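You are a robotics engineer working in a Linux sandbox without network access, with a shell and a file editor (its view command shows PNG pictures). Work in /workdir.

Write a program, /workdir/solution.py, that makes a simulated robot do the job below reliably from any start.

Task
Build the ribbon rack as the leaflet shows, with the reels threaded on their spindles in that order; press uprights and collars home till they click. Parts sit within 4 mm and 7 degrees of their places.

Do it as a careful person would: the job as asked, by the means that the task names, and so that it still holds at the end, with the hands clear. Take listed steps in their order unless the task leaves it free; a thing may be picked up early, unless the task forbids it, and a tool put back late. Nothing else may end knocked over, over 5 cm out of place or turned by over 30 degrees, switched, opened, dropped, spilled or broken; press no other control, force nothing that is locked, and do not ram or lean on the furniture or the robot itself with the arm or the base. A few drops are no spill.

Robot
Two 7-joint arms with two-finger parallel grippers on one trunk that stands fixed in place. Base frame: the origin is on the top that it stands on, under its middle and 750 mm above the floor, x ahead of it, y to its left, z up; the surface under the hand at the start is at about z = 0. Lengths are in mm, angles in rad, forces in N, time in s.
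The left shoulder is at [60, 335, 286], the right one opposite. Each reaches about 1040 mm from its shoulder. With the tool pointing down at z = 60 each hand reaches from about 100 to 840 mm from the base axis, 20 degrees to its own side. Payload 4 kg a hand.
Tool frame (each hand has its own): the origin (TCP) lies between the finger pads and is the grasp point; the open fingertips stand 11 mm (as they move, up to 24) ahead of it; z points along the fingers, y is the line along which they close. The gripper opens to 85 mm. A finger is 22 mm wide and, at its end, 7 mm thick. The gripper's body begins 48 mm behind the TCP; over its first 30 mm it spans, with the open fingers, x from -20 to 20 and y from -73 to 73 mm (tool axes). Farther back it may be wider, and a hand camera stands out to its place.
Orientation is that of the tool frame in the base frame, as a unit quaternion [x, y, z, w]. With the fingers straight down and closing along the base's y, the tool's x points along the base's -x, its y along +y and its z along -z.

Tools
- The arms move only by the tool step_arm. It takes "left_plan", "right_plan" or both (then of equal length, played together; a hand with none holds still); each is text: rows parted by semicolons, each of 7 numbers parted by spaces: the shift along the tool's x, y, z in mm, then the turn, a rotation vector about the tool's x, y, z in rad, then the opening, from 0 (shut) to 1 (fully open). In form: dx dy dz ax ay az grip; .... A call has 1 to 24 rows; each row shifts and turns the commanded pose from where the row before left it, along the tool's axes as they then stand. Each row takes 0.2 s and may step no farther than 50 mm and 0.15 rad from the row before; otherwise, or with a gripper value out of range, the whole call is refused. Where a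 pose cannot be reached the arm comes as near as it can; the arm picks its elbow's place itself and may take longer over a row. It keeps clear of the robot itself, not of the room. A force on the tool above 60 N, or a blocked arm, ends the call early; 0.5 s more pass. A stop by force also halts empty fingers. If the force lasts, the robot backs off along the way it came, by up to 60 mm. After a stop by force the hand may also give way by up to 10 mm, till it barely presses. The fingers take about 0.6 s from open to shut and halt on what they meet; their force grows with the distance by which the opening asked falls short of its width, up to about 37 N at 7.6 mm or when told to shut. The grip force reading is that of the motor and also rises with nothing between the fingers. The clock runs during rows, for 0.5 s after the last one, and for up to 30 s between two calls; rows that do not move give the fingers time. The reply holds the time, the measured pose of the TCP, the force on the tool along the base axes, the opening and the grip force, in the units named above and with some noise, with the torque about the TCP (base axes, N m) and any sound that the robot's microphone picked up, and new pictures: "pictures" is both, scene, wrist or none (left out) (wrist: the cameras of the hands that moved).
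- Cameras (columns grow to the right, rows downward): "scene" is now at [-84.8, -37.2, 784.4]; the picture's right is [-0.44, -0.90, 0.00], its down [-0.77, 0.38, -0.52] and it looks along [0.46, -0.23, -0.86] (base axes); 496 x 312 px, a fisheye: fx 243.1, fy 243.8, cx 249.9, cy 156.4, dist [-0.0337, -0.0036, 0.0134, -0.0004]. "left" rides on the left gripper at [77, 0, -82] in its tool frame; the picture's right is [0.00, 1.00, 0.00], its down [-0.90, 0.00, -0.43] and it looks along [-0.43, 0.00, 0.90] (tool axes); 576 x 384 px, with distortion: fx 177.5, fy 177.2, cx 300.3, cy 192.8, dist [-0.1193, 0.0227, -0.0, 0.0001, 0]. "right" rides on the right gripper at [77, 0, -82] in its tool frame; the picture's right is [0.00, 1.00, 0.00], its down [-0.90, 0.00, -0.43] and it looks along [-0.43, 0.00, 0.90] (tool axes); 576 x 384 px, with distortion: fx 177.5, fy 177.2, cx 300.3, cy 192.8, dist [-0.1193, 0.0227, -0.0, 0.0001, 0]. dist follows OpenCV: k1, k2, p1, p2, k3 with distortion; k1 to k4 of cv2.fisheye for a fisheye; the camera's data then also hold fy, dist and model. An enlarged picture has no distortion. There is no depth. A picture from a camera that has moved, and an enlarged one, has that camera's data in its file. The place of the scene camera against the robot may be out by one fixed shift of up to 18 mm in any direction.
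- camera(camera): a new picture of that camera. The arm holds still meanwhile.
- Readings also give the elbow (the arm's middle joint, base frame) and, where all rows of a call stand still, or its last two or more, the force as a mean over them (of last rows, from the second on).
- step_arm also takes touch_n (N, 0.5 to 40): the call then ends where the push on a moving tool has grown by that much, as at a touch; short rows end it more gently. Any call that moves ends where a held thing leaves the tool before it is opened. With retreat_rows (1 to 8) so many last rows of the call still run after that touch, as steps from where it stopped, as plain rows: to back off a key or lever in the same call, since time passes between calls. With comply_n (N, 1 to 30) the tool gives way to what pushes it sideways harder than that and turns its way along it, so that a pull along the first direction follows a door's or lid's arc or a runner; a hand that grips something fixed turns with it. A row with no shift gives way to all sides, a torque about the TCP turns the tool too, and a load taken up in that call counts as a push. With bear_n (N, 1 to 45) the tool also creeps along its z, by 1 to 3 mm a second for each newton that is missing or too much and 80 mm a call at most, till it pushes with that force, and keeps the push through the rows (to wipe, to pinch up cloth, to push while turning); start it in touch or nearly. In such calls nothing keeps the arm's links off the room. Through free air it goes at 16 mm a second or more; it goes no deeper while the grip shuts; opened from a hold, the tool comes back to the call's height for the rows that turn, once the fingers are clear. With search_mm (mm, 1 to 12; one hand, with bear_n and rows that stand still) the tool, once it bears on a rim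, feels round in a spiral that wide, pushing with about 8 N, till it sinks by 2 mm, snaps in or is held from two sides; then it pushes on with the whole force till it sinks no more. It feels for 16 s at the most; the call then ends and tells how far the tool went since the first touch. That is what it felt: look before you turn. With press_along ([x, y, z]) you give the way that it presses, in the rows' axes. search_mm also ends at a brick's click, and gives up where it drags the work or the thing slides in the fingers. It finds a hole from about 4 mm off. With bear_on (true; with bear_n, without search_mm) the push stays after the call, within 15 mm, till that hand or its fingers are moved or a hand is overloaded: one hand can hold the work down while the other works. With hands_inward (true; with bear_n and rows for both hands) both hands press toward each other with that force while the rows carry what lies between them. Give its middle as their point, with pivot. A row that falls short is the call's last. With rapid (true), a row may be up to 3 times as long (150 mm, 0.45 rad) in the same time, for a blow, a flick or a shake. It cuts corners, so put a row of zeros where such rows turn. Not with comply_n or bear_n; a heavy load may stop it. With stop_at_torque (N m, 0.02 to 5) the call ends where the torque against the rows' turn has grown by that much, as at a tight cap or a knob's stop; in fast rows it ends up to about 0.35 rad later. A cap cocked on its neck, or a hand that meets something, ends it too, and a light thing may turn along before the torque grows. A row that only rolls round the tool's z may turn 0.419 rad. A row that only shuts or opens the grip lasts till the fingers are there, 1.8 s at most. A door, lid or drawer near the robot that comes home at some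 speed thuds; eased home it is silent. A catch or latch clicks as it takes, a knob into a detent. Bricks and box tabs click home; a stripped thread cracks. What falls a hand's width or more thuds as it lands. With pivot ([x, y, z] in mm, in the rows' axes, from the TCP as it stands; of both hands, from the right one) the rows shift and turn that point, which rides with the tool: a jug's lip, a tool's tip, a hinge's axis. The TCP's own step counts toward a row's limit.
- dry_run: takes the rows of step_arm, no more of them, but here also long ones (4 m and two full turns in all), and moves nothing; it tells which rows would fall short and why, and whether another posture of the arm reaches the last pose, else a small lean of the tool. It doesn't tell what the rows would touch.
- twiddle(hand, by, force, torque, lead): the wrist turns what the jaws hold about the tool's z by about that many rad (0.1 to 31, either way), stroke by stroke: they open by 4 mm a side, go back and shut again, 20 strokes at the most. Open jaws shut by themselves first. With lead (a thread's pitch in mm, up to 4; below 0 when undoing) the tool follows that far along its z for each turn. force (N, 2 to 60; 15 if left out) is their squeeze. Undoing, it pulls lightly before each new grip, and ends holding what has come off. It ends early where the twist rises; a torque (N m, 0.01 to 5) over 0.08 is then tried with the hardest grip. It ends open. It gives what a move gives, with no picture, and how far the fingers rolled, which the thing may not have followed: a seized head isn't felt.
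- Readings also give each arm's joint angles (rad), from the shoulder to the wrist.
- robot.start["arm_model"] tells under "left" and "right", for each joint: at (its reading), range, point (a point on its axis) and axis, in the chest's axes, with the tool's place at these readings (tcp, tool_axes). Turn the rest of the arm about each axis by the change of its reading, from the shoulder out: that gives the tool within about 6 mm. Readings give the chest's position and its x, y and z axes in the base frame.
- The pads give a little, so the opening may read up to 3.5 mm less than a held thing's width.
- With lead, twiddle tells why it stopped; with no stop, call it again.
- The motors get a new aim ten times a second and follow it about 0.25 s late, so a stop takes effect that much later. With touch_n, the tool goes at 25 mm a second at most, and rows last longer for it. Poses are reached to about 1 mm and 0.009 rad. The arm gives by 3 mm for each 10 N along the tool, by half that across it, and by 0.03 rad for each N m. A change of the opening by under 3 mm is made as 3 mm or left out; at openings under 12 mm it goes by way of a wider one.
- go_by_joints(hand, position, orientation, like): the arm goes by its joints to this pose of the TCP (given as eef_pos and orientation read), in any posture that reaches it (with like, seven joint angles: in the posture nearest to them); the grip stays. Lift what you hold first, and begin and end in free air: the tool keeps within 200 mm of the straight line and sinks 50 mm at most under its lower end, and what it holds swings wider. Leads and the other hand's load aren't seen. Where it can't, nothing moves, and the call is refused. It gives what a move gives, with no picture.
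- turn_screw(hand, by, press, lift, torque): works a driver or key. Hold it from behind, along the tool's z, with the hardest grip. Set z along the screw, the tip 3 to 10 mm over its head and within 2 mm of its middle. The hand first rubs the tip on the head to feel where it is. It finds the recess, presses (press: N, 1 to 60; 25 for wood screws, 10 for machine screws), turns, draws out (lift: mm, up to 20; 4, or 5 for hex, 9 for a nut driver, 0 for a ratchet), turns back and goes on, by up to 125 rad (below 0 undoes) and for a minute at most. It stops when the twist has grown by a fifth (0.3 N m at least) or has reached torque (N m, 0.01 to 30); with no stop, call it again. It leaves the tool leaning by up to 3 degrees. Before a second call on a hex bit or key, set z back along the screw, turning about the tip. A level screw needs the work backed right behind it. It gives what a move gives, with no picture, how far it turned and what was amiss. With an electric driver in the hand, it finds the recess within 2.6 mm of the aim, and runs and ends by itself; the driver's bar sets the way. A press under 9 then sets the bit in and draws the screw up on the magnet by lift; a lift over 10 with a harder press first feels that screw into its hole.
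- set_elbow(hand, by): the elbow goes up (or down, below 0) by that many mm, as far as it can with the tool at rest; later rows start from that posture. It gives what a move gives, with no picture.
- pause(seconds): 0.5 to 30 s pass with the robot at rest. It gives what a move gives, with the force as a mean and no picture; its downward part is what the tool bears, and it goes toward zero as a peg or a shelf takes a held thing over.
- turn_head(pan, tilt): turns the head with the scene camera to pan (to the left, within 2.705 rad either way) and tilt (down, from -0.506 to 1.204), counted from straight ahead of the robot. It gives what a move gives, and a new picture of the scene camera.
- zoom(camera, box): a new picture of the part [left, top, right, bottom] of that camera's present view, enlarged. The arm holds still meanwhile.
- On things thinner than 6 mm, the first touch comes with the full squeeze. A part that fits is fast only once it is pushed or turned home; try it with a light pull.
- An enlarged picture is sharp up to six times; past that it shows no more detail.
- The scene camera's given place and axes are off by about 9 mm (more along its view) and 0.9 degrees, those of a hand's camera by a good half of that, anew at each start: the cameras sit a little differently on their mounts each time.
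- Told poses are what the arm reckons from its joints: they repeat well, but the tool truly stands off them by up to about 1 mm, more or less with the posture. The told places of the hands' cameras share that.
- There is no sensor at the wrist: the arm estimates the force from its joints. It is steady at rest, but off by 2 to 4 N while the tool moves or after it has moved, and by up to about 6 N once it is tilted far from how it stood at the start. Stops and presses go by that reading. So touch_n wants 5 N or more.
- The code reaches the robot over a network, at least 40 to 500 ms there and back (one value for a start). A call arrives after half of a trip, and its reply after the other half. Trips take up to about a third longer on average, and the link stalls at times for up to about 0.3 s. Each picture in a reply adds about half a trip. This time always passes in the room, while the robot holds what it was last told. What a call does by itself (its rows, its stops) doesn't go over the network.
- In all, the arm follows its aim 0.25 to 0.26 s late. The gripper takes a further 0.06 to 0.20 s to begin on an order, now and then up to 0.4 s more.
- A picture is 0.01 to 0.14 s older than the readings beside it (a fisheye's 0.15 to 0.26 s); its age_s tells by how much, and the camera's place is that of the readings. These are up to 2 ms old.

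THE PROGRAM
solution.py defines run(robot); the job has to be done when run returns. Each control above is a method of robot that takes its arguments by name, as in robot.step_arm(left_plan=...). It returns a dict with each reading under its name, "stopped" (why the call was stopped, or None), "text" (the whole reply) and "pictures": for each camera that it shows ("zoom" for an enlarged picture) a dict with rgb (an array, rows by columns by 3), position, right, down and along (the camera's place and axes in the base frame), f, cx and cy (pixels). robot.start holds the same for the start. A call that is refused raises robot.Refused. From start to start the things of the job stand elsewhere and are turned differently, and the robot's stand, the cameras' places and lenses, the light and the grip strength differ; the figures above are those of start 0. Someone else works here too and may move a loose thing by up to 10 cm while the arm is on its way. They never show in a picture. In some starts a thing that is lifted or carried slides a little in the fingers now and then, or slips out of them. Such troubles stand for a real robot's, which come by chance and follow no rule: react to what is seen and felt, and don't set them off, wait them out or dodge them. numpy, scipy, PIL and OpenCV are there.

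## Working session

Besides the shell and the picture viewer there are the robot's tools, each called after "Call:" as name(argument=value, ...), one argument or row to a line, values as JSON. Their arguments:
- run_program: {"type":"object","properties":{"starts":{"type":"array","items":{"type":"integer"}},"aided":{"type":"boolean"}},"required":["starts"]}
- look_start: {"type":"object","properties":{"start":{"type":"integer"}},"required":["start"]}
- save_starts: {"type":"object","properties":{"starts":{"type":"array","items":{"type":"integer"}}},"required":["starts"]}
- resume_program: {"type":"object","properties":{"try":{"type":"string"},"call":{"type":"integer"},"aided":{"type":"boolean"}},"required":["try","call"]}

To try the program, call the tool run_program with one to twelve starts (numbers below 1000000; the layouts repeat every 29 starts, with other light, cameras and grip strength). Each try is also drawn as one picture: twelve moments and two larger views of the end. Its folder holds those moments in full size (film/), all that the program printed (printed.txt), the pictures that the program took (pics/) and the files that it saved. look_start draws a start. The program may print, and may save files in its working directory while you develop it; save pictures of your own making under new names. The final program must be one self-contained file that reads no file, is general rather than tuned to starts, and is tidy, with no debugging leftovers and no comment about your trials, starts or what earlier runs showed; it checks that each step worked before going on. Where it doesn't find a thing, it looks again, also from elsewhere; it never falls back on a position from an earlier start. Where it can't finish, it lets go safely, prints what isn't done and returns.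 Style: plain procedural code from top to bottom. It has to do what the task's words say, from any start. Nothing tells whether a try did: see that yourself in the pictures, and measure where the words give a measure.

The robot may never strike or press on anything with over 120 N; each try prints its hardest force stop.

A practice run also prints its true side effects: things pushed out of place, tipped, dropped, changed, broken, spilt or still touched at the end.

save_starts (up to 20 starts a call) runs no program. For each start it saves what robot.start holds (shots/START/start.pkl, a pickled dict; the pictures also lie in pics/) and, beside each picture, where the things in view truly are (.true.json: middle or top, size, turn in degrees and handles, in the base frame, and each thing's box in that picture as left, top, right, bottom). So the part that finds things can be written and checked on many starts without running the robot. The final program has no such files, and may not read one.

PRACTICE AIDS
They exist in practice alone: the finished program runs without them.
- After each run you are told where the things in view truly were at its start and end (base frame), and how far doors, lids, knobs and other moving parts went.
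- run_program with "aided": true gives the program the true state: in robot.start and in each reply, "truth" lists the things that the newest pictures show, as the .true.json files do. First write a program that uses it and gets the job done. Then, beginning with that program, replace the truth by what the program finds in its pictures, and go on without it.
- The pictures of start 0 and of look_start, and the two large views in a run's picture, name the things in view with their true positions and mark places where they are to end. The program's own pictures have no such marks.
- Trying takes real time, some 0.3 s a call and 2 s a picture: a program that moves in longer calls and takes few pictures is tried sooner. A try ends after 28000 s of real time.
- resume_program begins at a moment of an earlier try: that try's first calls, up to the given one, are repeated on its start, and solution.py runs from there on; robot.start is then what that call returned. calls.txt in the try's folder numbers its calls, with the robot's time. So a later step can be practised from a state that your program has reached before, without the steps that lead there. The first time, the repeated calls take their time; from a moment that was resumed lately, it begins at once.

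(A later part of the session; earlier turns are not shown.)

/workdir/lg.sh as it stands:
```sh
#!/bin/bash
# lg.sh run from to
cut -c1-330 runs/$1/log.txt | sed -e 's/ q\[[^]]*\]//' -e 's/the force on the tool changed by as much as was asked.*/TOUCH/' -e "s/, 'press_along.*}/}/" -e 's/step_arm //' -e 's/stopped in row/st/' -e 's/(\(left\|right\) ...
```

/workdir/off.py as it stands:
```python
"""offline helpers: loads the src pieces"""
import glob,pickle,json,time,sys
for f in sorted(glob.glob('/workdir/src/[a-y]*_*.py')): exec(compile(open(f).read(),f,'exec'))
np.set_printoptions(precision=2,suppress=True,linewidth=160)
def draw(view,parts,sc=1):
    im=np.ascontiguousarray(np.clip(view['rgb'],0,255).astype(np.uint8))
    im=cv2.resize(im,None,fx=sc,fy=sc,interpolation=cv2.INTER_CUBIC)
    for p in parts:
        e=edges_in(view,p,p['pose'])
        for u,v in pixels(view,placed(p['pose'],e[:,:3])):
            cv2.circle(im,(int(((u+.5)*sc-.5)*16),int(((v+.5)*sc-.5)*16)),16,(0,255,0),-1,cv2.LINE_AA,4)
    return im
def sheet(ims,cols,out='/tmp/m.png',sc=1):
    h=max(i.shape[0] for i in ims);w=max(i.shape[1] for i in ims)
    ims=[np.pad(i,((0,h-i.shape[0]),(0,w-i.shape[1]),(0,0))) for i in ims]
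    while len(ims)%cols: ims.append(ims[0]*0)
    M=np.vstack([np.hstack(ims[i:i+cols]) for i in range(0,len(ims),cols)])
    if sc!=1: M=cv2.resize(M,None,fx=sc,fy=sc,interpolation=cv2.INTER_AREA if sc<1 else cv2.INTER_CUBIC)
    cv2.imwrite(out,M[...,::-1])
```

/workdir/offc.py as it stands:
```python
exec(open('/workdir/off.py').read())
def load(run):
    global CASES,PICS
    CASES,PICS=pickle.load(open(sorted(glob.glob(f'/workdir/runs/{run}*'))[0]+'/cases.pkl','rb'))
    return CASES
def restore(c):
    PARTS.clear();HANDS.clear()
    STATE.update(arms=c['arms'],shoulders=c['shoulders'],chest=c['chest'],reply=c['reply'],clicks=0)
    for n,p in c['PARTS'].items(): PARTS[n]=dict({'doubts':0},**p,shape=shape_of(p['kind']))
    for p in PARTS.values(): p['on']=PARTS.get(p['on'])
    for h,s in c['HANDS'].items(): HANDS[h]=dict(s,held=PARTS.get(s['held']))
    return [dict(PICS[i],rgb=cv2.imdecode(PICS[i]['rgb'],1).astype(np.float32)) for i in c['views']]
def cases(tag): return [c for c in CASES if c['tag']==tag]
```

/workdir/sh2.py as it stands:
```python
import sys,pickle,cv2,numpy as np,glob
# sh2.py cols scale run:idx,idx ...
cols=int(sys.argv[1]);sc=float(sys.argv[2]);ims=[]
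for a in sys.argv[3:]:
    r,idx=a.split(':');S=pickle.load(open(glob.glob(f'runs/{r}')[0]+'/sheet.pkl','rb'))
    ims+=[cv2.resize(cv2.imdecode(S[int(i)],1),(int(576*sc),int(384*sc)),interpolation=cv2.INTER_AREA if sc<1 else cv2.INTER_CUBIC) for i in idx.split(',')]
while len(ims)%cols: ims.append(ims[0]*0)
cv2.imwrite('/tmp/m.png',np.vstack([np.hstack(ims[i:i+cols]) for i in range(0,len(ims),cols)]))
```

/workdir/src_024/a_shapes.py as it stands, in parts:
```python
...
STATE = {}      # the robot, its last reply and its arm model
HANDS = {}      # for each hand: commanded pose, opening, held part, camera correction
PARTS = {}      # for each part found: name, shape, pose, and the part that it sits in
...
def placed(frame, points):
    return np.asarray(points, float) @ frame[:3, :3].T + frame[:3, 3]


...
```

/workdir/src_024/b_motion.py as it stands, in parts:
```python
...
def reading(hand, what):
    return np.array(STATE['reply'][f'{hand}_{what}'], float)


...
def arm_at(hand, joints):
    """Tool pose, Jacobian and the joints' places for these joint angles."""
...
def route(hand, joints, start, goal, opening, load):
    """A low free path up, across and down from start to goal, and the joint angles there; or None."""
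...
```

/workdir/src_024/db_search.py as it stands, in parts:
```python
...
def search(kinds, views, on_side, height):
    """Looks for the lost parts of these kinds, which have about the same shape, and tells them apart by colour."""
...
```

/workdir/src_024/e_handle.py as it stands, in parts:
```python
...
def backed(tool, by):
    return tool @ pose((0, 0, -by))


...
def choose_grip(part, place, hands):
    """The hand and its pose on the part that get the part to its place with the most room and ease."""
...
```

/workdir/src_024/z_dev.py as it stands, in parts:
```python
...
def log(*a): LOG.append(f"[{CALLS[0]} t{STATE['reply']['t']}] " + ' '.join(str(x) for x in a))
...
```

```bash
cd /workdir; ./lg.sh 024_start37 102 138 | cut -c1-200; grep -v "^  " runs/024_start37/log.txt | sed -n 76,88p | cut -c1-150
```

```text
  102 right 3r  t233.2 p[711.1, -318.4, 199.6] e[-1.  -0.2 -0.4] F[-1.3, -0.2, 0.4] w24.5 
  103 right 13r  t236.5 p[589.0, -332.1, 176.0] e[-1.1  0.  -0.3] F[-1.2, 1.3, 0.5] w24.5 
  104 right 12r  t239.6 p[476.9, -344.5, 154.8] e[-0.5  0.4  0.3] F[0.6, 1.4, 2.1] w24.5 
[105 t239.6] fit 43 k43 c105 rest tray 0.91 d[5.3 0.2 0. ] r[-0.  -0.1  0.3] at [ 539.7 -310.    -0.1]
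[105 t239.6] fit 44 k44 c105 rest upright 1 0.79 d[ 0.4 -0.2  1. ] r[-0.   0.  -0.1] at [ 483.1 -345.2   21.9]
[105 t239.6] grip case 45 upright 1 right pitch 15 z 66 cpu 0.1
  106 right 3r  t241.3 p[476.8, -344.6, 154.6] e[-0.6  0.3  0.1] F[0.5, 1.3, 2.1] w24.5 
  107 right 1r  t242.2 p[482.7, -345.1, 155.7] e[-0.4  0.2  0.2] F[-1.1, 1.7, 1.6] w24.5 
[108 t242.2] fit 45 k46 c108 rest tray 0.90 d[ 0.3 -0.   0. ] r[-0. -0. -0.] at [ 540.  -310.1   -0.1]
[108 t242.2] fit 46 k47 c108 rest upright 1 0.80 d[0.1 0.1 0. ] r[-0.  0. -0.] at [ 483.5 -345.1   21.9]
  109 right 2r  t243.6 p[473.8, -345.4, 121.8] e[-0.7 -0.3  0.1] F[-1.8, 0.6, 1.3] w24.5 
  110 right 12r {'touch_n': 6.0} t246.7 p[464.8, -345.8, 87.9] e[-0.6 -0.7  0. ] F[-0.7, 1.1, 1.0] w24.5 
  111 right 3r  t248.1 p[464.9, -345.7, 88.1] e[-0.5 -0.6  0.2] F[-0.4, 1.1, 1.0] w12.0 
  112 right 6r  t249.9 p[465.0, -345.6, 118.3] e[-0.4 -0.5  0.4] F[-1.6, 1.3, -0.2] w12.0 
  113 right 14r  t253.4 p[475.7, -103.7, 117.7] e[-0.5 -3.8  2.5] F[-1.6, -9.0, 5.4] w12.0 
  114 right 1r  t254.2 p[476.9, -99.7, 117.5] e[0.7 0.2 2.3] F[-1.8, -10.0, 11.3] w12.0 
[115 t254.2] fit 47 k48 c115 held upright 1 0.80 d[ 0.1 -1.8 -2.9] r[-2.4 -0.5  0. ] at [472.3 -77.1  50.9]
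[116 t254.2] fit 48 k49 c116 rest base 0.15 d[2.2 2.3 0.1] r[ 0.  -0.  -2.1] at [538.8 -62.9   0. ]
[116 t254.2] TROUBLE the base is not where it was
  117 right 14r  t258.4 p[464.8, -341.4, 116.7] e[ 0.2  3.9 -3.1] F[-0.7, 3.7, 0.9] w12.0 
  118 right 1r  t259.3 p[464.6, -345.3, 120.5] e[0.  0.  0.7] F[-1.3, 2.9, -0.1] w12.0 
[119 t259.3] fit 49 k50 c119 held upright 1 0.83 d[-0.3 -0.2 -6.1] r[ 0.   1.7 -0. ] at [ 483.6 -345.3   46.6]
  120 right 1r  t260.5 p[463.0, -345.7, 126.4] e[ 0.3 -0.6  1. ] F[-1.3, 1.3, -0.1] w12.0 
  121 right 1r  t261.3 p[462.3, -344.9, 125.1] e[-0.4  0.2 -0.3] F[-1.1, 0.7, 0.2] w12.0 
  122 right 10r {'touch_n': 6} t263.7 p[462.9, -344.5, 107.6] e[ 0.1  0.6 12.2] F[-2.6, 2.2, 2.0] w12.0 st 8 : TOUCH
  123 right 5r {'touch_n': 11} t265.2 p[462.9, -344.4, 107.6] e[ 0.1  0.7 12.2] F[-2.9, 2.2, 1.8] w12.0 st 4 : TOUCH
  124 right 3r {'bear_n': 9, 'search_mm': 4} t282.4 p[462.7, -344.2, 107.4] e[-0.   0.9 -0.2] F[-3.7, -0.1, 9.9] w12.0 the right tool went since the first touch: [-0.2, 0.3, -0.2]
  125 right 5r {'touch_n': 9} t283.7 p[462.6, -343.8, 107.3] e[-0.1  0.4 16.9] F[-1.9, 0.0, 1.0] w12.0 st 3 : TOUCH
  126 right 1r  t284.5 p[462.4, -343.9, 110.1] e[-0.3  0.3 -0.2] F[-0.6, 0.6, -0.6] w12.0 
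  127 right 5r  t286.1 p[462.6, -345.1, 124.9] e[-0.1 -0.  -0.5] F[-1.4, 1.1, 0.3] w12.0 
  128 right 7r {'touch_n': 6.0} t288.5 p[462.0, -345.1, 107.3] e[-0.7 -0.   1.9] F[-0.8, 1.2, 2.0] w12.0 st 7 : TOUCH
  129 right 3r  t289.9 p[462.7, -345.3, 107.6] e[-0.  -0.2  0.3] F[-0.5, 1.2, 1.0] w16.8 
  130 right 4r  t291.4 p[475.8, -344.6, 176.7] e[-0.1  0.5  0.6] F[-0.8, 0.3, 0.6] w16.8 
  131 right 2r  t292.4 p[475.4, -345.4, 200.4] e[-0.5 -0.3  0.4] F[-1.6, 0.0, -0.1] w16.8 
  132 right 3r  t294.2 p[475.9, -344.8, 200.2] e[0.  0.3 0.2] F[-1.7, 0.3, -0.1] w84.8 
  133 right 13r  t297.5 p[492.7, -342.3, 275.8] e[-0.6  0.4  0.4] F[-1.3, -0.1, 0.0] w84.8 
  134 right 12r  t300.5 p[508.6, -340.9, 344.7] e[-0.8 -0.5 -0.3] F[-0.4, 0.4, 0.4] w84.8 
  135 right 1r  t301.5 p[509.9, -340.4, 345.3] e[ 0.5 -0.   0.3] F[-1.1, -0.9, 0.7] w84.8 
  138 right 17r  t306.0 p[509.4, -271.0, 344.9] e[ 0.1  0.  -0.1] F[-1.5, 0.3, -1.1] w84.8 
[119 t259.3] fit 49 k50 c119 held upright 1 0.83 d[-0.3 -0.2 -6.1] r[ 0.   1.7 -0. ] at [ 483.6 -345.3   46.6]
[153 t330.2] look_round case 51 8
[153 t330.2] fit 50 k52 c153 rest base 0.16 d[ 2.4  2.2 -0. ] r[ 0.   0.  -2.3] at [539. -63.  -0.]
[153 t330.2] fit 51 k53 c153 rest base 0.19 d[ 2.8 -1.7  0. ] r[-0.  -0.  -0.4] at [539.4 -66.9  -0. ]
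[153 t330.2] fit 52 k54 c153 rest base 0.95 d[ 5.6 50.   0.3] r[  0.   -0.  -20.1] at [542.1 -15.1   0.3]
[153 t330.2] fit 53 k55 c153 rest tray 0.12 d[-8.6  2.2 -0. ] r[-0.  -0.   1.6] at [ 531.4 -307.8   -0.1]
[153 t330.2] fit 54 k56 c153 rest tray 0.16 d[-9.1 -2.1 -0. ] r[0.  0.  2.6] at [ 530.9 -312.2   -0.1]
[153 t330.2] fit 55 k57 c153 rest tray 0.12 d[-9.3  1.8 -0. ] r[-0.  -0.   1.4] at [ 530.8 -308.3   -0.1]
[153 t330.2] fit 56 k58 c153 rest tray 0.94 d[-58.4  43.3   0. ] r[-0.  0. -4.] at [ 481.6 -266.7   -0.1]
[153 t330.2] fit 57 k59 c153 rest mat 0.94 d[-0.1  1.2 -0.1] r[-0.   0.  -0.7] at [539.1 210.6  -0. ]
[153 t330.2] fit 58 k60 c153 rest upright 1 0.90 d[-2.2  0.6  4.9] r[ 0.1  0.4 -0.2] at [ 480.7 -344.7   37.9]
[153 t330.2] fit 59 k61 c153 rest upright 2 0.79 d[-6.  -1.2  0.4] r[ 0.  -0.  -0.2] at [ 418.1 -359.2   21.3]
[153 t330.2] fit 60 k62 c153 rest red 0.98 d[-0.4  0.7 -0.5] r[ 0.   0.  -0.9] at [394.8 198.   14.3]
```

```bash
cd /workdir; python3 sh2.py 4 0.7 024_start37:11,12,13,47,48,49,56,96,97,98,99,116
```

```text
(no output)
```

View /tmp/m.png

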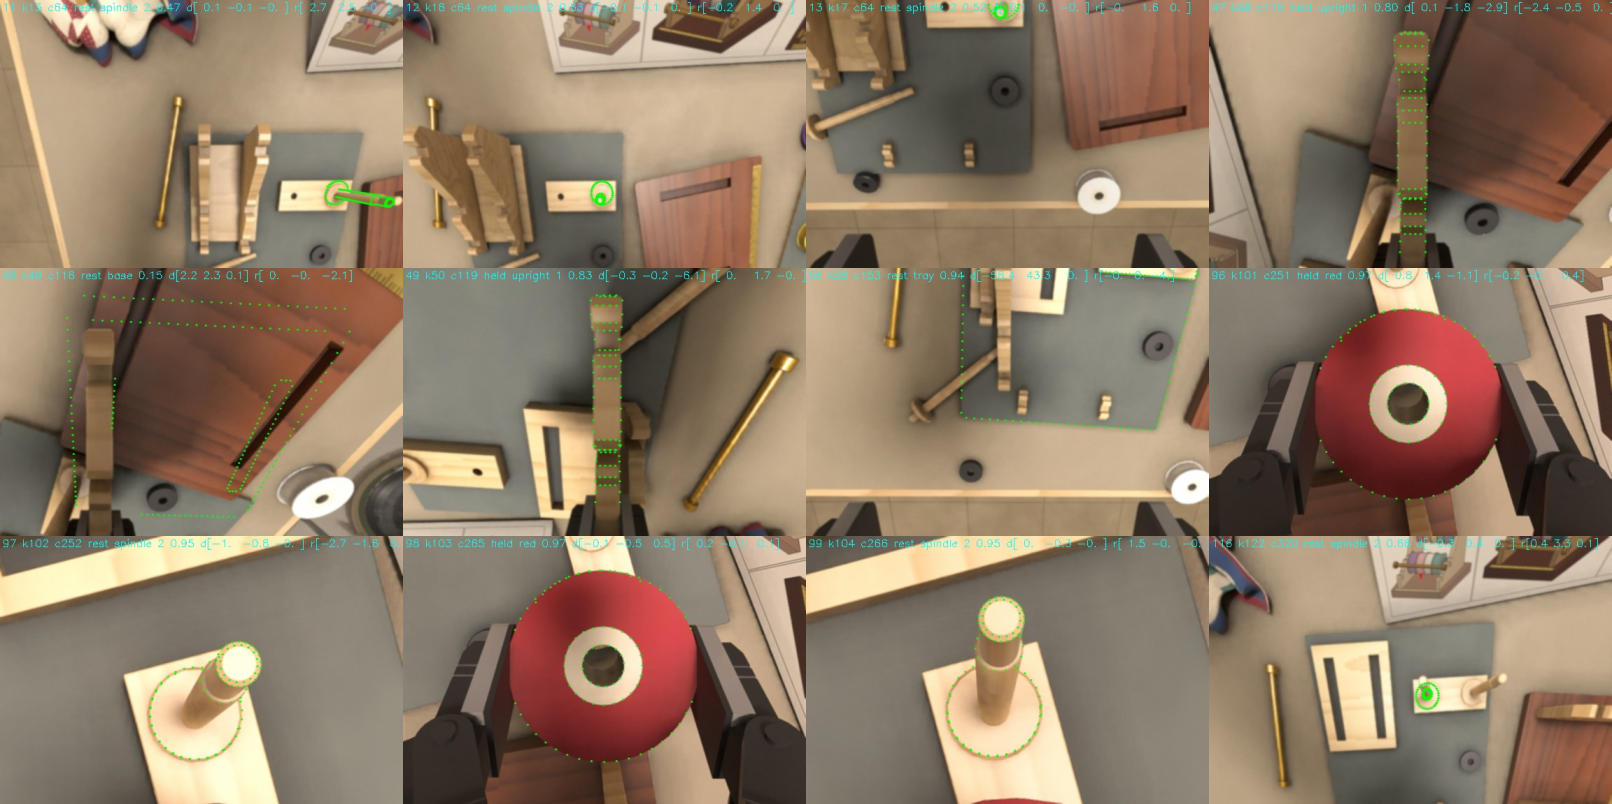

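```bash
cd /workdir; sed -n 75,116p src/da_survey.py; sed -n 17,53p src/c_vision.py; grep -n "^ *148" runs/024_start24/calls.txt | cut -c1-700; grep -B2 "TROUBLE" runs/024_start24/log.txt | grep step_arm | cut -c1-200
```

```text
def look_down(spot, regions, height=HIGH, margin=0):
    """Pictures of regions (sets of points), taken from above the spot, with the hand at this height or higher."""
    for height in np.arange(height, HIGH + 1, 30):
        goal = lookout(spot[:3, 3], (height + 82) / np.cos(np.radians(9)), yaw_of(spot) - 90, 9)
        stretch = {hand: np.linalg.norm(placed(goal, (0, 0, -309)) - STATE['shoulders'][hand]) for hand in HANDS}
        for hand in sorted(HANDS, key=lambda hand: abs(stretch[hand] - 560)):
            if stretch[hand] < 730 and clearance([goal], 85) > 20:
                park(other_hand(hand))
                if HANDS[hand]['grip'] < 1:
                    set_opening(hand, 85)
                if travel(hand, goal):
                    return [snap(hand, region, margin) for region in regions]
    return []


def tile(spot, y, width, depth):
    return placed(spot, block(-width / 2, width / 2, y - depth / 2, y + depth / 2, 10, 10))


def find_bench():
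    """Finds base, tray, mat and leaflet, from more and more places. Returns the pictures."""
    views = []
    for spots in (((480, -230), (450, 130)), ((560, -80), (330, 60)), ((330, -300), (500, 330))):
        for x, y in spots:
            spot = pose((x, y, 0)) @ spun(Z, 90)
            views += look_down(spot, [tile(spot, 0, 800, 530)])
        for kind, height, most, spins in (('base', BASE_TOP, 180, (0, 180)), ('tray', MAT_TOP, 180, (0, 180)), ('mat', MAT_TOP, 90, (0,))):
            if kind not in PARTS and find_flat(kind, views, height, range(0, most, 2), spins) is None:
                break
        else:
            find_leaflet(views)
            return views
    raise Trouble('base, tray and mat were not all found')


def look_round(again):
    """Pictures of the whole bench; each time again they are taken from other places."""
    x, y = ((0, 0), (70, 40), (-70, -40), (-20, 90))[again % 4]
    spots = [bench_axes() @ pose((along + x, y, 0)) for along in (-360, -160, 110, 300)]
    if gap(HANDS['left']['aim'], bench_axes())[0] < gap(HANDS['right']['aim'], bench_axes())[0]:
        spots.reverse()
    return [view for spot in spots for view in look_down(spot, [tile(spot, y, 430, 286) for y in (-110, 110)])]
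def snap(hand, points, margin=12.0):
    """An enlarged picture of these points from where the hand stands."""
    state = HANDS[hand]
    lens = state['lens']
    local = placed(inverse(tool_pose(hand) @ state['mount'] @ state['correction']), np.reshape(points, (-1, 3)))
    depth = np.maximum(local[:, 2:], 20)
    rays = np.clip(np.vstack([(local[:, :2] - margin) / depth, (local[:, :2] + margin) / depth]), (-1.7, -1.2), (1.7, 1.2))
    low, high = rays.min(0), rays.max(0)
    corners = np.array([low, high, (low[0], high[1]), (high[0], low[1])])
    r2 = (corners ** 2).sum(1, keepdims=True)
    spots = corners * (1 + lens['dist'][0] * r2 + lens['dist'][1] * r2 ** 2) * lens['f'] + (lens['cx'], lens['cy'])
    size = np.array(lens['rgb'].shape[1::-1])
    first = np.clip(spots.min(0), 0, size - 40)
    last = np.clip(spots.max(0), first + 40, size)
    picture = STATE['robot'].zoom(camera=hand, box=[int(v) for v in (*first, *np.ceil(last))])['pictures']['zoom']
    return view_of(hand, picture, tool_pose(hand), float(reading(hand, 'gripper_width')))


def view_of(hand, picture, tool, opening):
    rgb = np.asarray(picture['rgb'], np.float32)
    return {'hand': hand, 'rgb': cv2.GaussianBlur(rgb, (0, 0), 0.8), 'told': camera_of(picture), 'f': picture['f'],
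            'centre': np.array([picture['cx'], picture['cy']]), 'tool': tool, 'opening': round(float(opening))}


def suited(view, part):
    """The view as it shows the part best: from afar, the shiny bar stands out by how brassy each pixel is."""
    distance = gap(eye_pose(view), part['pose'])[0]
    if part['kind'] != 'bar' or distance < 340:
        return view
    if 'brass' not in view:
        _, green, blue = cv2.split(view['rgb'])
        highlight = cv2.getStructuringElement(cv2.MORPH_ELLIPSE, (2 * round(2.2 * view['f'] / distance) + 1,) * 2)
        brass = cv2.morphologyEx((green - blue) / (green + blue + 40), cv2.MORPH_CLOSE, highlight)
        view['brass'] = cv2.merge([100 + 80 * brass] * 3)
    return dict(view, rgb=view['brass'])


148:148 295.8 s step_arm
  147 step_arm left 15r  t292.0 p[423.5, 163.4, 239.9] e[-1.8  0.1  0.8] F[0.4, 1.3, -1.6] w22.3 q[-0.2  0.3 -1.1  2.1  0.9  0.9  0.8] 
  148 step_arm left 15r  t295.8 p[406.8, -223.8, 136.7] e[-3.8  9.6  3.4] F[2.6, 1.0, -2.5] w22.3 q[ 1.1  1.2 -0.6  1.1  1.5  1.6  0.9] 
  169 step_arm left 15r  t344.2 p[424.8, 162.8, 238.1] e[-0.5 -0.5 -1. ] F[1.2, 0.1, -0.9] w22.3 q[-0.1  0.3 -1.1  2.1  0.9  0.9  0.8] 
  170 step_arm left 15r  t348.0 p[410.5, -226.7, 134.5] e[-0.1  6.7  1.2] F[1.6, 1.2, -1.3] w22.3 q[ 1.2  1.2 -0.6  1.   1.5  1.6  0.9] 
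  194 step_arm left 15r  t407.6 p[425.4, 162.6, 238.4] e[ 0.1 -0.7 -0.7] F[0.7, 0.9, -0.3] w22.1 q[-0.1  0.3 -1.   2.1  0.9  0.9  0.8] 
  195 step_arm left 15r  t411.3 p[409.9, -227.1, 134.2] e[-0.7  6.3  0.9] F[2.2, 1.2, -0.6] w22.1 q[ 1.1  1.2 -0.6  1.   1.5  1.6  0.9] 
  218 step_arm left 15r  t459.3 p[425.0, 163.9, 238.5] e[-0.3  0.6 -0.6] F[0.8, 1.3, -0.6] w22.3 q[-0.2  0.3 -1.1  2.1  0.9  0.9  0.8] 
  219 step_arm left 15r  t463.0 p[410.5, -226.8, 134.8] e[-0.1  6.6  1.5] F[2.3, 0.4, -2.0] w22.3 q[ 1.2  1.2 -0.6  1.   1.5  1.6  0.9] 
  241 step_arm left 15r  t510.9 p[424.7, 163.6, 238.4] e[-0.6  0.3 -0.7] F[1.0, 0.9, -1.1] w22.3 q[-0.1  0.3 -1.   2.1  0.9  0.9  0.8] 
  242 step_arm left 15r  t514.5 p[410.8, -226.5, 134.1] e[0.2 6.9 0.8] F[3.6, 0.8, -1.8] w22.3 q[ 1.1  1.2 -0.6  1.1  1.5  1.6  0.9] 
  262 step_arm left 15r  t559.8 p[425.2, 162.8, 238.6] e[-0.1 -0.5 -0.5] F[1.2, 0.8, -0.9] w22.3 q[-0.1  0.3 -1.   2.1  0.9  0.9  0.8] 
  263 step_arm left 15r  t563.6 p[410.5, -226.1, 135.3] e[-0.1  7.3  2. ] F[2.8, -0.1, -1.2] w22.3 q[ 1.1  1.2 -0.6  1.1  1.5  1.6  0.9] 
  287 step_arm left 15r  t625.4 p[425.4, 163.0, 238.9] e[ 0.1 -0.3 -0.2] F[1.5, -0.5, -0.5] w22.1 q[-0.1  0.3 -1.   2.1  0.9  0.9  0.8] 
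  288 step_arm left 15r  t629.1 p[409.9, -226.3, 134.2] e[-0.7  7.1  0.9] F[3.1, 0.3, -2.3] w22.1 q[ 1.1  1.2 -0.6  1.1  1.5  1.6  0.9] 
```

```bash
cd /workdir; cat > /tmp/q.py <<'EOF'
exec(open('/workdir/offc.py').read())
load('024_start24');c=CASES[44];restore(c);p=PARTS[c['name']];pl=dict(c['place'],on=PARTS[c['place']['on']])
h,g=choose_grip(p,pl,('right','left'));goal=backed(p['pose']@g,70);print(h,goal.round(4).tolist());print(STATE['arms']['left']['range'].T, STATE['shoulders'])
r=route(h,reading(h,'joint angles'),HANDS[h]['aim'],goal,22,None);print(r[1],np.linalg.norm(placed(goal,(0,0,-309))-STATE['shoulders'][h]));print(arm_at(h,np.array([1.1,1.2,-0.6,1.1,1.5,1.6,0.9]))[2])
EOF
python3 /tmp/q.py; grep -c "out of reach" runs/02[0-4]*/log.txt | grep -v ":0"
```

```text
right [[-0.3248, 0.6993, 0.6368, 423.6719], [0.3175, 0.7148, -0.6231, -160.8329], [-0.8909, -0.0002, -0.4542, 152.9926], [0.0, 0.0, 0.0, 1.0]]
[[-3.05 -2.2  -3.05  0.03 -3.05 -2.04 -3.05]
 [ 3.05  2.2   3.05  2.53  3.05  2.04  3.05]] {'left': array([ 60.1, 335.4, 285.6]), 'right': array([  59.5, -335.3,  285.6])}
[ 0.91  0.8  -0.33  2.02  1.19  1.44  0.25] 403.4394683561534
[[  60.1  -330.    157.3 ]
 [  64.87 -332.39  285.6 ]
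 [ 159.52 -160.54  361.85]
 [ 243.19   15.41  441.42]
 [ 209.6   192.2   336.15]
 [ 195.04  281.41  280.84]
 [ 327.52  239.15  187.46]]
runs/024_start24/log.txt:7
```

```bash
cd /workdir; sed -i "s/('right','left')/('left','right')/" /tmp/q.py; python3 /tmp/q.py; cat > /tmp/q2.py <<'EOF'
exec(open('/workdir/offc.py').read())
import re
load('024_start24');restore(CASES[44]);R=[]
for f in glob.glob('runs/02[0-4]*/log.txt'):
    for l in open(f):
        m=re.search(r'step_arm (left|right) .* e\[([^\]]*)\].* q\[([^\]]*)\]',l)
        if m:
            q=np.array(m[3].split(),float);P=arm_at(m[1],q)[2];s=1 if m[1]=='left' else -1
            R.append((np.hypot(P[3,0],P[3,1]),f[5:16],m[1],P[3].round(),q,m[2]))
R.sort(key=lambda r:r[0]);seen=set()
for r in R:
    if (r[1],r[2]) not in seen and len(seen)<14: seen.add((r[1],r[2]));print(*r)
EOF
python3 /tmp/q2.py
```

```text
left [[-0.5526, -0.2694, 0.7887, 410.6016], [-0.1545, 0.963, 0.2207, -233.393], [-0.819, 0.0001, -0.5738, 133.2776], [0.0, 0.0, 0.0, 1.0]]
[[-3.05 -2.2  -3.05  0.03 -3.05 -2.04 -3.05]
 [ 3.05  2.2   3.05  2.53  3.05  2.04  3.05]] {'left': array([ 60.1, 335.4, 285.6]), 'right': array([  59.5, -335.3,  285.6])}
[ 1.15  1.19 -0.64  1.03  1.49  1.65  0.94] 646.3680751855313
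[[  60.1   330.    157.3 ]
 [  64.92  332.44  285.6 ]
 [ 159.5   160.55  361.91]
 [ 243.18  -15.48  441.46]
 [ 209.58 -192.27  336.09]
 [ 195.01 -281.36  280.81]
 [ 327.51 -239.18  187.42]]
126.86868373213346 020_start10 left [126. -18. 513.] [ 1.4  1.  -0.   1.2  1.1  1.1 -2. ] -0.5 -0.8  1.3
151.59003117182232 022_start5/ left [146.  40. 578.] [ 1.3  0.8  0.1  1.1  0.3  0.9 -1.1]  0.5 -0.2  1. 
151.69098316263822 020_start5/ left [146.  40. 578.] [ 1.3  0.8  0.2  1.1  0.3  0.9 -1.1]  0.2 -0.9  1.6
152.081055156136 022_start7/ left [147.  39. 577.] [ 1.3  0.8  0.4  1.1 -0.   0.8 -0.6] -0.8  0.7  1.7
154.34815640852247 022_start14 left [154.  13. 546.] [ 1.3  0.9  0.2  1.3 -0.2  0.1 -1.3] -0.   0.4 -0.6
154.59443999542236 024_start32 left [138.  69. 607.] [ 1.3  0.7  0.2  1.3  0.3  0.8 -0.9] -3.7  1.4  1.6
181.55632962635113 024_start21 left [164.  79. 607.] [ 1.2  0.7  0.1  1.3  0.3  0.7 -0.7] -2.9  0.2  0.7
181.55632962635113 021_start10 left [164.  79. 607.] [ 1.2  0.7  0.1  1.3  0.3  0.8 -0.8] -1.3  1.5  3.8
181.61822326024247 022_start15 left [164.  78. 607.] [ 1.2  0.7  0.2  1.3  0.2  0.7 -0.7] -1.3  1.9  3.3
181.89092643431923 024_start30 left [175.  50. 578.] [ 1.2  0.8  0.2  1.5  0.4  0.2 -0.7]   2.8 -10.2  -0.1
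208.66216740735663 020_start3/ left [188.  91. 607.] [ 1.1  0.7  0.   1.4  0.2  0.6 -0.5] -3.2  2.   1.5
208.66216740735663 021_start3/ left [188.  91. 607.] [ 1.1  0.7  0.   1.4  0.2  0.6 -0.5]  0.3  0.7 -0.8
208.70860623682566 021_start1/ left [188.  90. 607.] [ 1.1  0.7  0.1  1.4  0.1  0.6 -0.3] -1.   0.1  1.4
210.22443296022237 024_start24 left [208. -32. 441.] [ 1.2  1.2 -0.6  1.   1.5  1.6  0.9] -0.1  6.7  1.2
```

```bash
cd /workdir; for s in 20 22 26 27 30; do echo == $s; grep TROUBLE runs/024_start$s/log.txt | grep -v "no way to get\|no way to lay" | cut -c1-100; done; ./lg.sh 024_start27 425 470 | cut -c1-190
```

```text
== 20
[367 t712.7] TROUBLE the fingers missed the pink
== 22
[487 t1006.2] TROUBLE there is no way to carry the lower roll
== 26
[313 t676.4] TROUBLE the spindle 2 is not where it was
== 27
[433 t882.5] TROUBLE the teal does not go in
== 30
[330 t690.9] TROUBLE the blue does not go in
[436 t864.5] TROUBLE the spindle 1 is not where it was
[466 t918.9] TROUBLE the spindle 1 is not where it was
[551 t1105.8] TROUBLE the white is not where it was
[425 t850.5] fit 99 k116 c425 rest spindle 1 0.91 d[ 0.4 -0.  -0. ] r[-0.  -0.1  0. ] at [ 488.9 -279.1    8.4]
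  426 left 3r  t853.0 p[481.7, -272.1, 197.3] e[-0.2 -0.1  2.5] F[1.8, 0.8, 0.6] w52.4 
  427 left 1r  t853.9 p[481.9, -272.5, 194.4] e[ 0.  -0.5 -0.4] F[1.4, 0.5, 1.5] w52.4 
  428 left 20r {'touch_n': 6} t857.8 p[483.8, -274.6, 160.3] e[ 1.3 -2.1 25.5] F[0.3, -0.1, 0.6] w52.4 st 16 : TOUCH
  429 left 9r {'touch_n': 11} t859.8 p[484.3, -275.1, 160.4] e[ 1.8 -2.6 25.6] F[0.4, -0.1, 0.5] w52.4 st 6 : TOUCH
  430 left 3r {'bear_n': 9, 'search_mm': 4} t877.0 p[483.5, -275.5, 160.1] e[ 1.3 -3.2 -0.3] F[0.0, 1.6, 8.1] w52.4 the left tool went since the first touch: [0.0, 0.1, -0.1]
  431 left 9r {'touch_n': 9} t878.8 p[485.1, -277.8, 160.6] e[ 1.6 -2.3 29.8] F[0.3, 0.4, 2.0] w52.4 st 5 : TOUCH
  432 left 1r  t879.6 p[485.1, -277.4, 162.4] e[ 1.6 -1.9 -1.2] F[0.3, 0.3, 0.2] w52.4 
  433 left 11r  t882.5 p[481.8, -272.7, 194.2] e[-0.1 -0.7 -0.6] F[0.8, 0.5, -0.4] w52.4 
[433 t882.5] TROUBLE the teal does not go in
  434 left 14r  t889.1 p[520.3, 53.9, 205.6] e[  3.2   0.8 -14.2] F[0.1, -0.5, -0.9] w52.4 
  435 left 14r  t892.7 p[544.9, 208.1, 45.7] e[ 10.1  -7.6 -20.9] F[1.4, 0.4, 1.3] w52.4 
  436 left 2r  t893.8 p[533.7, 216.8, 65.9] e[-1.1  1.1 -0.7] F[1.3, 0.3, 0.2] w52.4 
[437 t893.8] fit 100 k117 c437 held teal 0.96 d[-0.2  0.2  0.6] r[ 0.2  0.2 -0. ] at [538.4 211.2  50.5]
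  438 left 1r  t895.6 p[534.7, 216.3, 65.9] e[-0.2  0.8 -0. ] F[1.0, 0.6, 0.5] w52.4 
  439 left 11r {'touch_n': 6.0} t898.8 p[536.1, 215.1, 36.2] e[ 1.2 -0.4  2.2] F[0.2, -0.1, 1.0] w52.4 st 11 : TOUCH
  440 left 3r  t900.3 p[535.2, 215.5, 36.1] e[ 0.3  0.  -0.1] F[1.4, -0.7, 0.4] w59.3 
  441 left 4r  t901.8 p[510.7, 241.0, 96.9] e[-1.8  3.  -1.7] F[1.9, 0.1, 0.1] w59.3 
  442 left 6r  t903.7 p[507.2, 245.5, 198.2] e[-5.3  7.5 -1.8] F[0.3, 0.8, -0.2] w59.3 
  443 left 3r  t905.4 p[507.4, 245.5, 197.9] e[-5.1  7.5 -2.1] F[0.4, 0.8, -0.1] w85.1 
  444 left 19r  t909.9 p[495.3, 332.7, 339.0] e[-10.3  13.6  -6. ] F[-0.5, -1.4, 1.0] w85.1 
  445 left 2r  t911.0 p[505.3, 319.6, 345.6] e[-0.3  0.5  0.6] F[1.8, 0.2, 0.3] w85.1 
  448 left 7r  t913.7 p[506.3, 129.4, 354.1] e[-2.9  0.2  9.1] F[1.0, 1.4, 1.5] w85.1 
  449 left 1r  t914.6 p[510.1, 129.2, 345.6] e[0.9 0.  0.6] F[2.1, 1.1, 1.5] w85.1 
  452 left 16r  t919.3 p[445.0, 560.0, 324.2] e[  5.    0.  -20.8] F[1.6, -0.5, -0.1] w85.1 
  453 left 2r  t920.4 p[439.7, 560.6, 344.9] e[-0.3  0.6 -0.1] F[1.7, 0.8, -1.2] w85.1 
  454 go_by_joints left 1r  t921.3 p[439.6, 560.1, 345.3] e[-0.4  0.1  0.3] F[1.9, 0.7, -0.7] w85.1 
  455 right 3r  t923.2 p[440.2, -559.9, 344.5] e[ 0.2  0.1 -0.5] F[0.7, -0.2, 1.9] w84.7 
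  456 right 16r  t927.9 p[513.9, -141.4, 345.4] e[-0.3 -0.6  0.4] F[1.4, -1.0, 1.6] w85.1 
  459 right 8r  t931.6 p[517.7, -340.3, 345.0] e[-0.2  0.5  0. ] F[0.7, -1.1, 2.3] w84.7 
[461 t931.6] look_round case 118 8
[461 t931.6] fit 101 k119 c461 rest tray 0.98 d[ 0.3  0.  -0. ] r[-0.   0.   0.3] at [ 548.3 -310.4   -0.3]
[461 t931.6] fit 102 k120 c461 rest mat 0.89 d[ 1.1 -0.2 -0.1] r[ 0.  -0.  -0.4] at [539.4 209.8   0. ]
[461 t931.6] fit 103 k121 c461 rest bar 0.82 d[ 0.6  0.5 -0. ] r[-0.  -0.   0.2] at [ 658.5 -307.9   24.2]
[461 t931.6] fit 104 k122 c461 rest teal 0.97 d[ 1.7  0.1 -0.7] r[ 0.3 -0.3  2. ] at [541.5 210.   20.5]
[461 t931.6] fit 105 k123 c461 rest collar 2 0.95 d[ 1.3 -0.9 -0.5] r[ 0. -0.  2.] at [ 577.2 -215.1   13. ]
[461 t931.6] fit 106 k124 c461 rest rack 0.91 d[-0.4 -0.3  0.5] r[ 0.1 -0.1  0. ] at [518.5 -68.2   0.6]
[461 t931.6] fit 107 k125 c461 rest upper roll 0.93 d[-0.4 -0.4  0. ] r[0.1 0.  0.2] at [ 468.6 -144.   118.7]
[461 t931.6] stock 126 LOST [] {'bar': ([658.0, -308.0, 24.0], 90), 'teal': ([540.0, 210.0, 21.0], 0), 'pink': ([488.0, -279.0, 67.0], 1), 'purple': ([489.0, -279.0, 42.0], 1), 'white': ([48
[461 t931.6] grip case 127 teal left pitch 27 z 13 cpu 0.5
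  462 right 13r  t937.0 p[440.6, -559.7, 344.8] e[ 0.6  0.3 -0.2] F[1.1, 0.5, 1.3] w84.7 
  463 go_by_joints right 1r  t938.0 p[440.5, -559.6, 344.9] e[ 0.5  0.4 -0.1] F[0.3, 0.6, 1.4] w84.7 
  464 left 3r  t939.7 p[439.7, 560.0, 345.2] e[-0.3  0.   0.2] F[1.8, 0.8, -0.6] w66.3 
  465 left 15r  t943.5 p[540.5, 249.0, 96.5] e[-0.1  0.2 -0.1] F[1.1, 1.0, 1.5] w66.3 
[466 t943.5] fit 108 k128 c466 rest teal 1.00 d[ 0.6  0.5 -0.7] r[ 0.3 -0.3 -0. ] at [540.4 210.3  20.6]
  467 left 2r  t945.0 p[540.7, 233.0, 64.3] e[ 0.   0.  -0.7] F[0.4, 1.1, 2.0] w66.3 
  468 left 12r {'touch_n': 6.0} t948.1 p[540.3, 217.5, 33.9] e[-0.2  0.4  0.1] F[0.6, -0.2, 2.0] w66.3 
  469 left 3r  t949.6 p[540.4, 217.7, 34.3] e[-0.1  0.6  0.5] F[0.6, -0.3, 2.0] w54.0 
  470 left 6r  t951.5 p[540.8, 217.6, 64.4] e[0.3 0.5 0.6] F[0.1, -0.5, 0.7] w54.0 
```

```bash
cd /workdir; ./lg.sh 024_start27 390 424 | cut -c1-170; ./lg.sh 024_start30 284 312 | cut -c1-170
```

```text
  390 left 24r  t765.0 p[516.0, 235.4, 95.6] e[ 2.7 -2.2 -1. ] F[-0.7, 0.8, -0.2] w66.3 
  391 left 1r  t765.9 p[513.6, 238.1, 97.2] e[0.3 0.5 0.6] F[-0.8, 0.9, -0.7] w66.3 
[392 t765.9] fit 93 k110 c392 rest teal 1.00 d[-0.4 -0.  -0.4] r[ 0.  0. -0.] at [539.7 209.9  20.6]
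  393 left 2r  t767.4 p[523.9, 226.4, 65.3] e[-0.1  0.2  0.3] F[2.2, 0.3, 0.6] w66.3 
  394 left 12r {'touch_n': 6.0} t770.5 p[535.3, 214.8, 35.1] e[0.3 0.1 1.3] F[1.0, -0.3, 1.3] w66.3 
  395 left 1r  t771.4 p[535.3, 215.0, 35.9] e[ 0.8 -0.3  0.7] F[1.1, -0.3, 1.1] w66.3 
  396 left 3r  t773.1 p[534.7, 215.2, 36.3] e[ 0.2 -0.1  1.1] F[0.6, -0.3, 0.9] w52.4 
  397 left 6r  t775.0 p[534.5, 215.2, 66.9] e[ 0.  -0.1  1.7] F[0.8, 0.0, -1.1] w52.4 
  398 left 24r  t781.4 p[439.9, -233.2, 196.3] e[-1.4  0.9  2.8] F[0.4, 0.1, -1.3] w52.4 
  399 left 1r  t783.0 p[442.1, -233.7, 193.5] e[0.8 0.4 0. ] F[-1.3, 0.6, -0.5] w52.4 
[400 t783.0] fit 94 k111 c400 held teal 0.95 d[-0.3 -0.1 -1.2] r[-0.2 -0.2 -0.5] at [ 447.2 -239.1  177.8]
[401 t783.0] fit 95 k112 c401 rest spindle 1 0.92 d[ 0.3 -0.3 -0. ] r[-0.  -0.1  0. ] at [ 488.  -278.9    8.4]
  402 left 3r  t785.3 p[481.1, -272.8, 194.0] e[-0.  -0.3 -0.6] F[-0.1, 1.5, -0.5] w52.4 
  403 left 1r  t786.2 p[481.1, -272.6, 195.8] e[-0.  -0.1  1.2] F[0.0, 1.7, -0.3] w52.4 
  404 left 20r {'touch_n': 6} t789.9 p[482.3, -273.5, 160.0] e[ 0.6 -0.6 25.4] F[1.4, 0.6, 0.1] w52.4 st 15 : TOUCH
  405 left 9r {'touch_n': 11} t791.9 p[483.1, -274.3, 160.2] e[ 1.4 -1.4 25.6] F[0.7, 0.2, 0.5] w52.4 st 6 : TOUCH
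  406 left 3r {'bear_n': 9, 'search_mm': 4} t809.2 p[482.2, -273.6, 159.9] e[ 0.7 -0.9 -0.3] F[1.3, 0.8, 7.8] w52.4 the left tool went since the first touch: [-0.1, 0.3, 
  407 left 9r {'touch_n': 9} t810.9 p[483.0, -275.1, 160.2] e[ 0.8 -1.5 29.5] F[1.0, 0.7, 1.2] w52.4 st 5 : TOUCH
  408 left 1r  t811.8 p[482.9, -275.2, 162.0] e[ 0.7 -1.6 -1.2] F[1.0, 0.6, -0.4] w52.4 
  409 left 11r  t814.7 p[481.4, -273.6, 194.5] e[ 0.3 -1.1 -0.1] F[2.1, 0.4, 0.0] w52.4 
  410 left 2r  t816.0 p[441.9, -234.4, 192.5] e[ 0.6  0.2 -2.1] F[1.3, -0.8, 0.5] w52.4 
  411 left 1r  t816.9 p[441.3, -235.3, 194.7] e[ 0.  -0.7  0.1] F[0.7, 0.0, 0.3] w52.4 
[412 t816.9] fit 96 k113 c412 held teal 0.96 d[ 0.2 -0.4  0.5] r[-0.  -0.1 -0.3] at [ 446.6 -241.   179.4]
[413 t816.9] fit 97 k114 c413 rest spindle 1 0.91 d[ 0.5 -0.1 -0. ] r[-0.  0. -0.] at [ 488.5 -279.     8.4]
  414 left 3r  t819.2 p[481.4, -272.7, 195.7] e[-0.2 -0.6  1.5] F[2.3, 0.4, -0.7] w52.4 
  415 left 1r  t820.0 p[481.0, -272.9, 194.2] e[-0.6 -0.8  0. ] F[2.4, 0.2, 0.4] w52.4 
  416 left 20r {'touch_n': 6} t823.8 p[482.3, -273.9, 160.0] e[ 0.1 -1.4 25.8] F[2.1, -1.1, 1.3] w52.4 st 15 : TOUCH
  417 left 9r {'touch_n': 11} t825.7 p[482.7, -273.9, 160.1] e[ 0.5 -1.4 25.9] F[1.4, -1.4, -0.3] w52.4 st 6 : TOUCH
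  418 left 3r {'bear_n': 9, 'search_mm': 4} t843.0 p[483.1, -273.9, 160.0] e[ 1.2 -1.6 -0.1] F[-0.6, 0.9, 7.5] w52.4 the left tool went since the first touch: [0.6, -0.1,
  419 left 9r {'touch_n': 9} t844.7 p[484.4, -276.4, 160.5] e[ 1.3 -2.5 30.1] F[-0.1, 1.0, 0.6] w52.4 st 5 : TOUCH
  420 left 1r  t845.6 p[484.2, -275.9, 162.7] e[ 1.1 -2.  -0.8] F[-0.5, 0.9, 0.1] w52.4 
  421 left 10r  t848.3 p[482.1, -273.8, 194.0] e[ 0.5 -1.7 -0.2] F[0.9, 0.9, -0.2] w52.4 
  422 left 2r  t849.5 p[442.3, -235.2, 190.8] e[ 0.8 -0.8 -3.4] F[2.3, 1.5, 0.1] w52.4 
  423 left 1r  t850.5 p[441.7, -234.7, 195.1] e[ 0.2 -0.3  0.9] F[3.1, 0.7, -0.9] w52.4 
[424 t850.5] fit 98 k115 c424 held teal 0.96 d[-0.2 -0.1 -0.7] r[ 0.2 -0.1 -0.3] at [ 446.9 -240.5  179.2]
[284 t580.0] fit 73 k83 c284 rest blue 0.98 d[ 0.5 -2.9 -0.4] r[-0.2  0.  -2.5] at [680.5 207.1  14.8]
  285 left 2r  t581.2 p[674.3, 225.0, 64.2] e[ 0.5 -0.3  0.4] F[-0.8, -1.7, 0.6] w66.1 
  286 left 12r {'touch_n': 6.0} t584.2 p[681.1, 212.0, 32.7] e[ 2.8 -1.2  1.5] F[-1.7, 0.5, 1.2] w66.1 
  287 left 3r  t585.7 p[681.2, 212.0, 32.9] e[ 2.9 -1.2  1.7] F[-1.4, 0.2, 0.2] w53.9 
  288 left 6r  t587.5 p[680.1, 213.3, 63.7] e[1.8 0.1 2.5] F[1.3, -0.7, -0.7] w53.9 
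  289 left 19r  t592.0 p[441.7, -229.4, 206.5] e[ 5.4  3.1 14.3] F[0.1, -0.1, -1.7] w53.9 
  290 left 1r  t592.7 p[436.8, -233.5, 193.0] e[ 0.5 -1.   0.8] F[0.1, -1.7, 0.0] w53.9 
[291 t592.7] fit 74 k84 c291 held blue 0.98 d[-2.3  1.3 -1.5] r[ 0.4 -0.3 -1.6] at [ 440.2 -238.   175.8]
[292 t592.7] fit 75 k85 c292 rest spindle 2 0.96 d[ 0.2 -0.1  0. ] r[-0.1  0.1 -0. ] at [ 482.2 -278.7    8.6]
  293 left 3r  t594.5 p[479.0, -272.0, 197.3] e[0.5 0.2 3.6] F[-0.8, -0.5, -0.3] w53.9 
  294 left 1r  t595.3 p[479.4, -272.1, 194.8] e[0.9 0.1 1.1] F[-0.3, -0.3, 0.9] w53.9 
  295 left 19r {'touch_n': 6} t599.0 p[480.4, -274.4, 159.4] e[ 1.8 -1.6 20.7] F[-1.1, 0.2, 1.5] w53.9 st 16 : TOUCH
  296 left 8r {'touch_n': 11} t601.0 p[480.4, -275.1, 159.4] e[ 1.8 -2.3 20.7] F[0.0, -2.4, 1.4] w53.9 st 7 : TOUCH
  297 left 3r {'bear_n': 9, 'search_mm': 4} t618.1 p[480.3, -274.8, 159.1] e[ 1.7 -2.2 -0.3] F[0.6, -1.1, 6.4] w53.9 the left tool went since the first touch: [-0.2, 0.4,
  298 left 7r {'touch_n': 9} t619.7 p[481.7, -277.1, 158.6] e[ 1.4 -2.3 23.1] F[-1.3, -1.1, -1.0] w53.9 st 5 : TOUCH
  299 left 1r  t620.4 p[481.5, -276.9, 161.9] e[ 1.2 -2.1  0.3] F[0.9, -0.8, -2.5] w53.9 
  300 left 11r  t623.2 p[477.5, -272.0, 193.2] e[-1.   0.2 -0.5] F[-1.5, -2.2, -1.3] w53.9 
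  301 left 2r  t624.2 p[435.7, -235.2, 189.6] e[-2.3 -0.2 -4.1] F[0.5, -2.5, 1.6] w53.9 
  302 left 1r  t625.0 p[438.7, -235.1, 193.5] e[ 0.7 -0.1 -0.2] F[0.6, -0.3, -0.9] w53.9 
[303 t625.0] fit 76 k86 c303 held blue 1.00 d[-0.3 -0.   0. ] r[ 2.8  3.5 -0.2] at [ 441.8 -239.6  176.3]
[304 t625.0] fit 77 k87 c304 rest spindle 2 0.94 d[ 0.2 -0.1  0. ] r[ 0.1 -0.1  0. ] at [ 482.4 -278.8    8.6]
  305 left 1r  t626.4 p[438.3, -234.2, 193.4] e[1.  0.2 0.2] F[-1.3, -1.4, 0.2] w53.9 
[306 t626.4] fit 78 k88 c306 held blue 1.00 d[-0.6 -0.  -0.1] r[ 0.1  0.5 -0.2] at [ 442.  -239.5  176.6]
[307 t626.4] fit 79 k89 c307 rest spindle 2 0.95 d[ 0.2 -0.2 -0. ] r[-0. -0. -0.] at [ 482.6 -279.     8.6]
  308 left 3r  t628.3 p[479.8, -271.3, 196.5] e[1.5 0.5 3.2] F[-0.1, 0.4, -0.4] w53.9 
  309 left 1r  t629.0 p[477.3, -271.7, 194.0] e[-1.   0.1  0.7] F[-1.4, -1.2, -1.3] w53.9 
  310 left 19r {'touch_n': 6} t632.8 p[480.5, -275.8, 158.9] e[ 2.  -3.4 20.6] F[-1.1, -1.4, 0.6] w53.9 st 16 : TOUCH
  311 left 8r {'touch_n': 11} t634.5 p[481.6, -278.0, 159.0] e[ 3.1 -5.6 20.7] F[-2.2, -1.7, 0.4] w53.9 st 6 : TOUCH
  312 left 3r {'bear_n': 9, 'search_mm': 4} t651.7 p[482.4, -280.2, 158.9] e[ 4.  -8.1 -0. ] F[-1.2, -1.2, 8.2] w53.9 the left tool went since the first touch: [0.5, -0.9
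```

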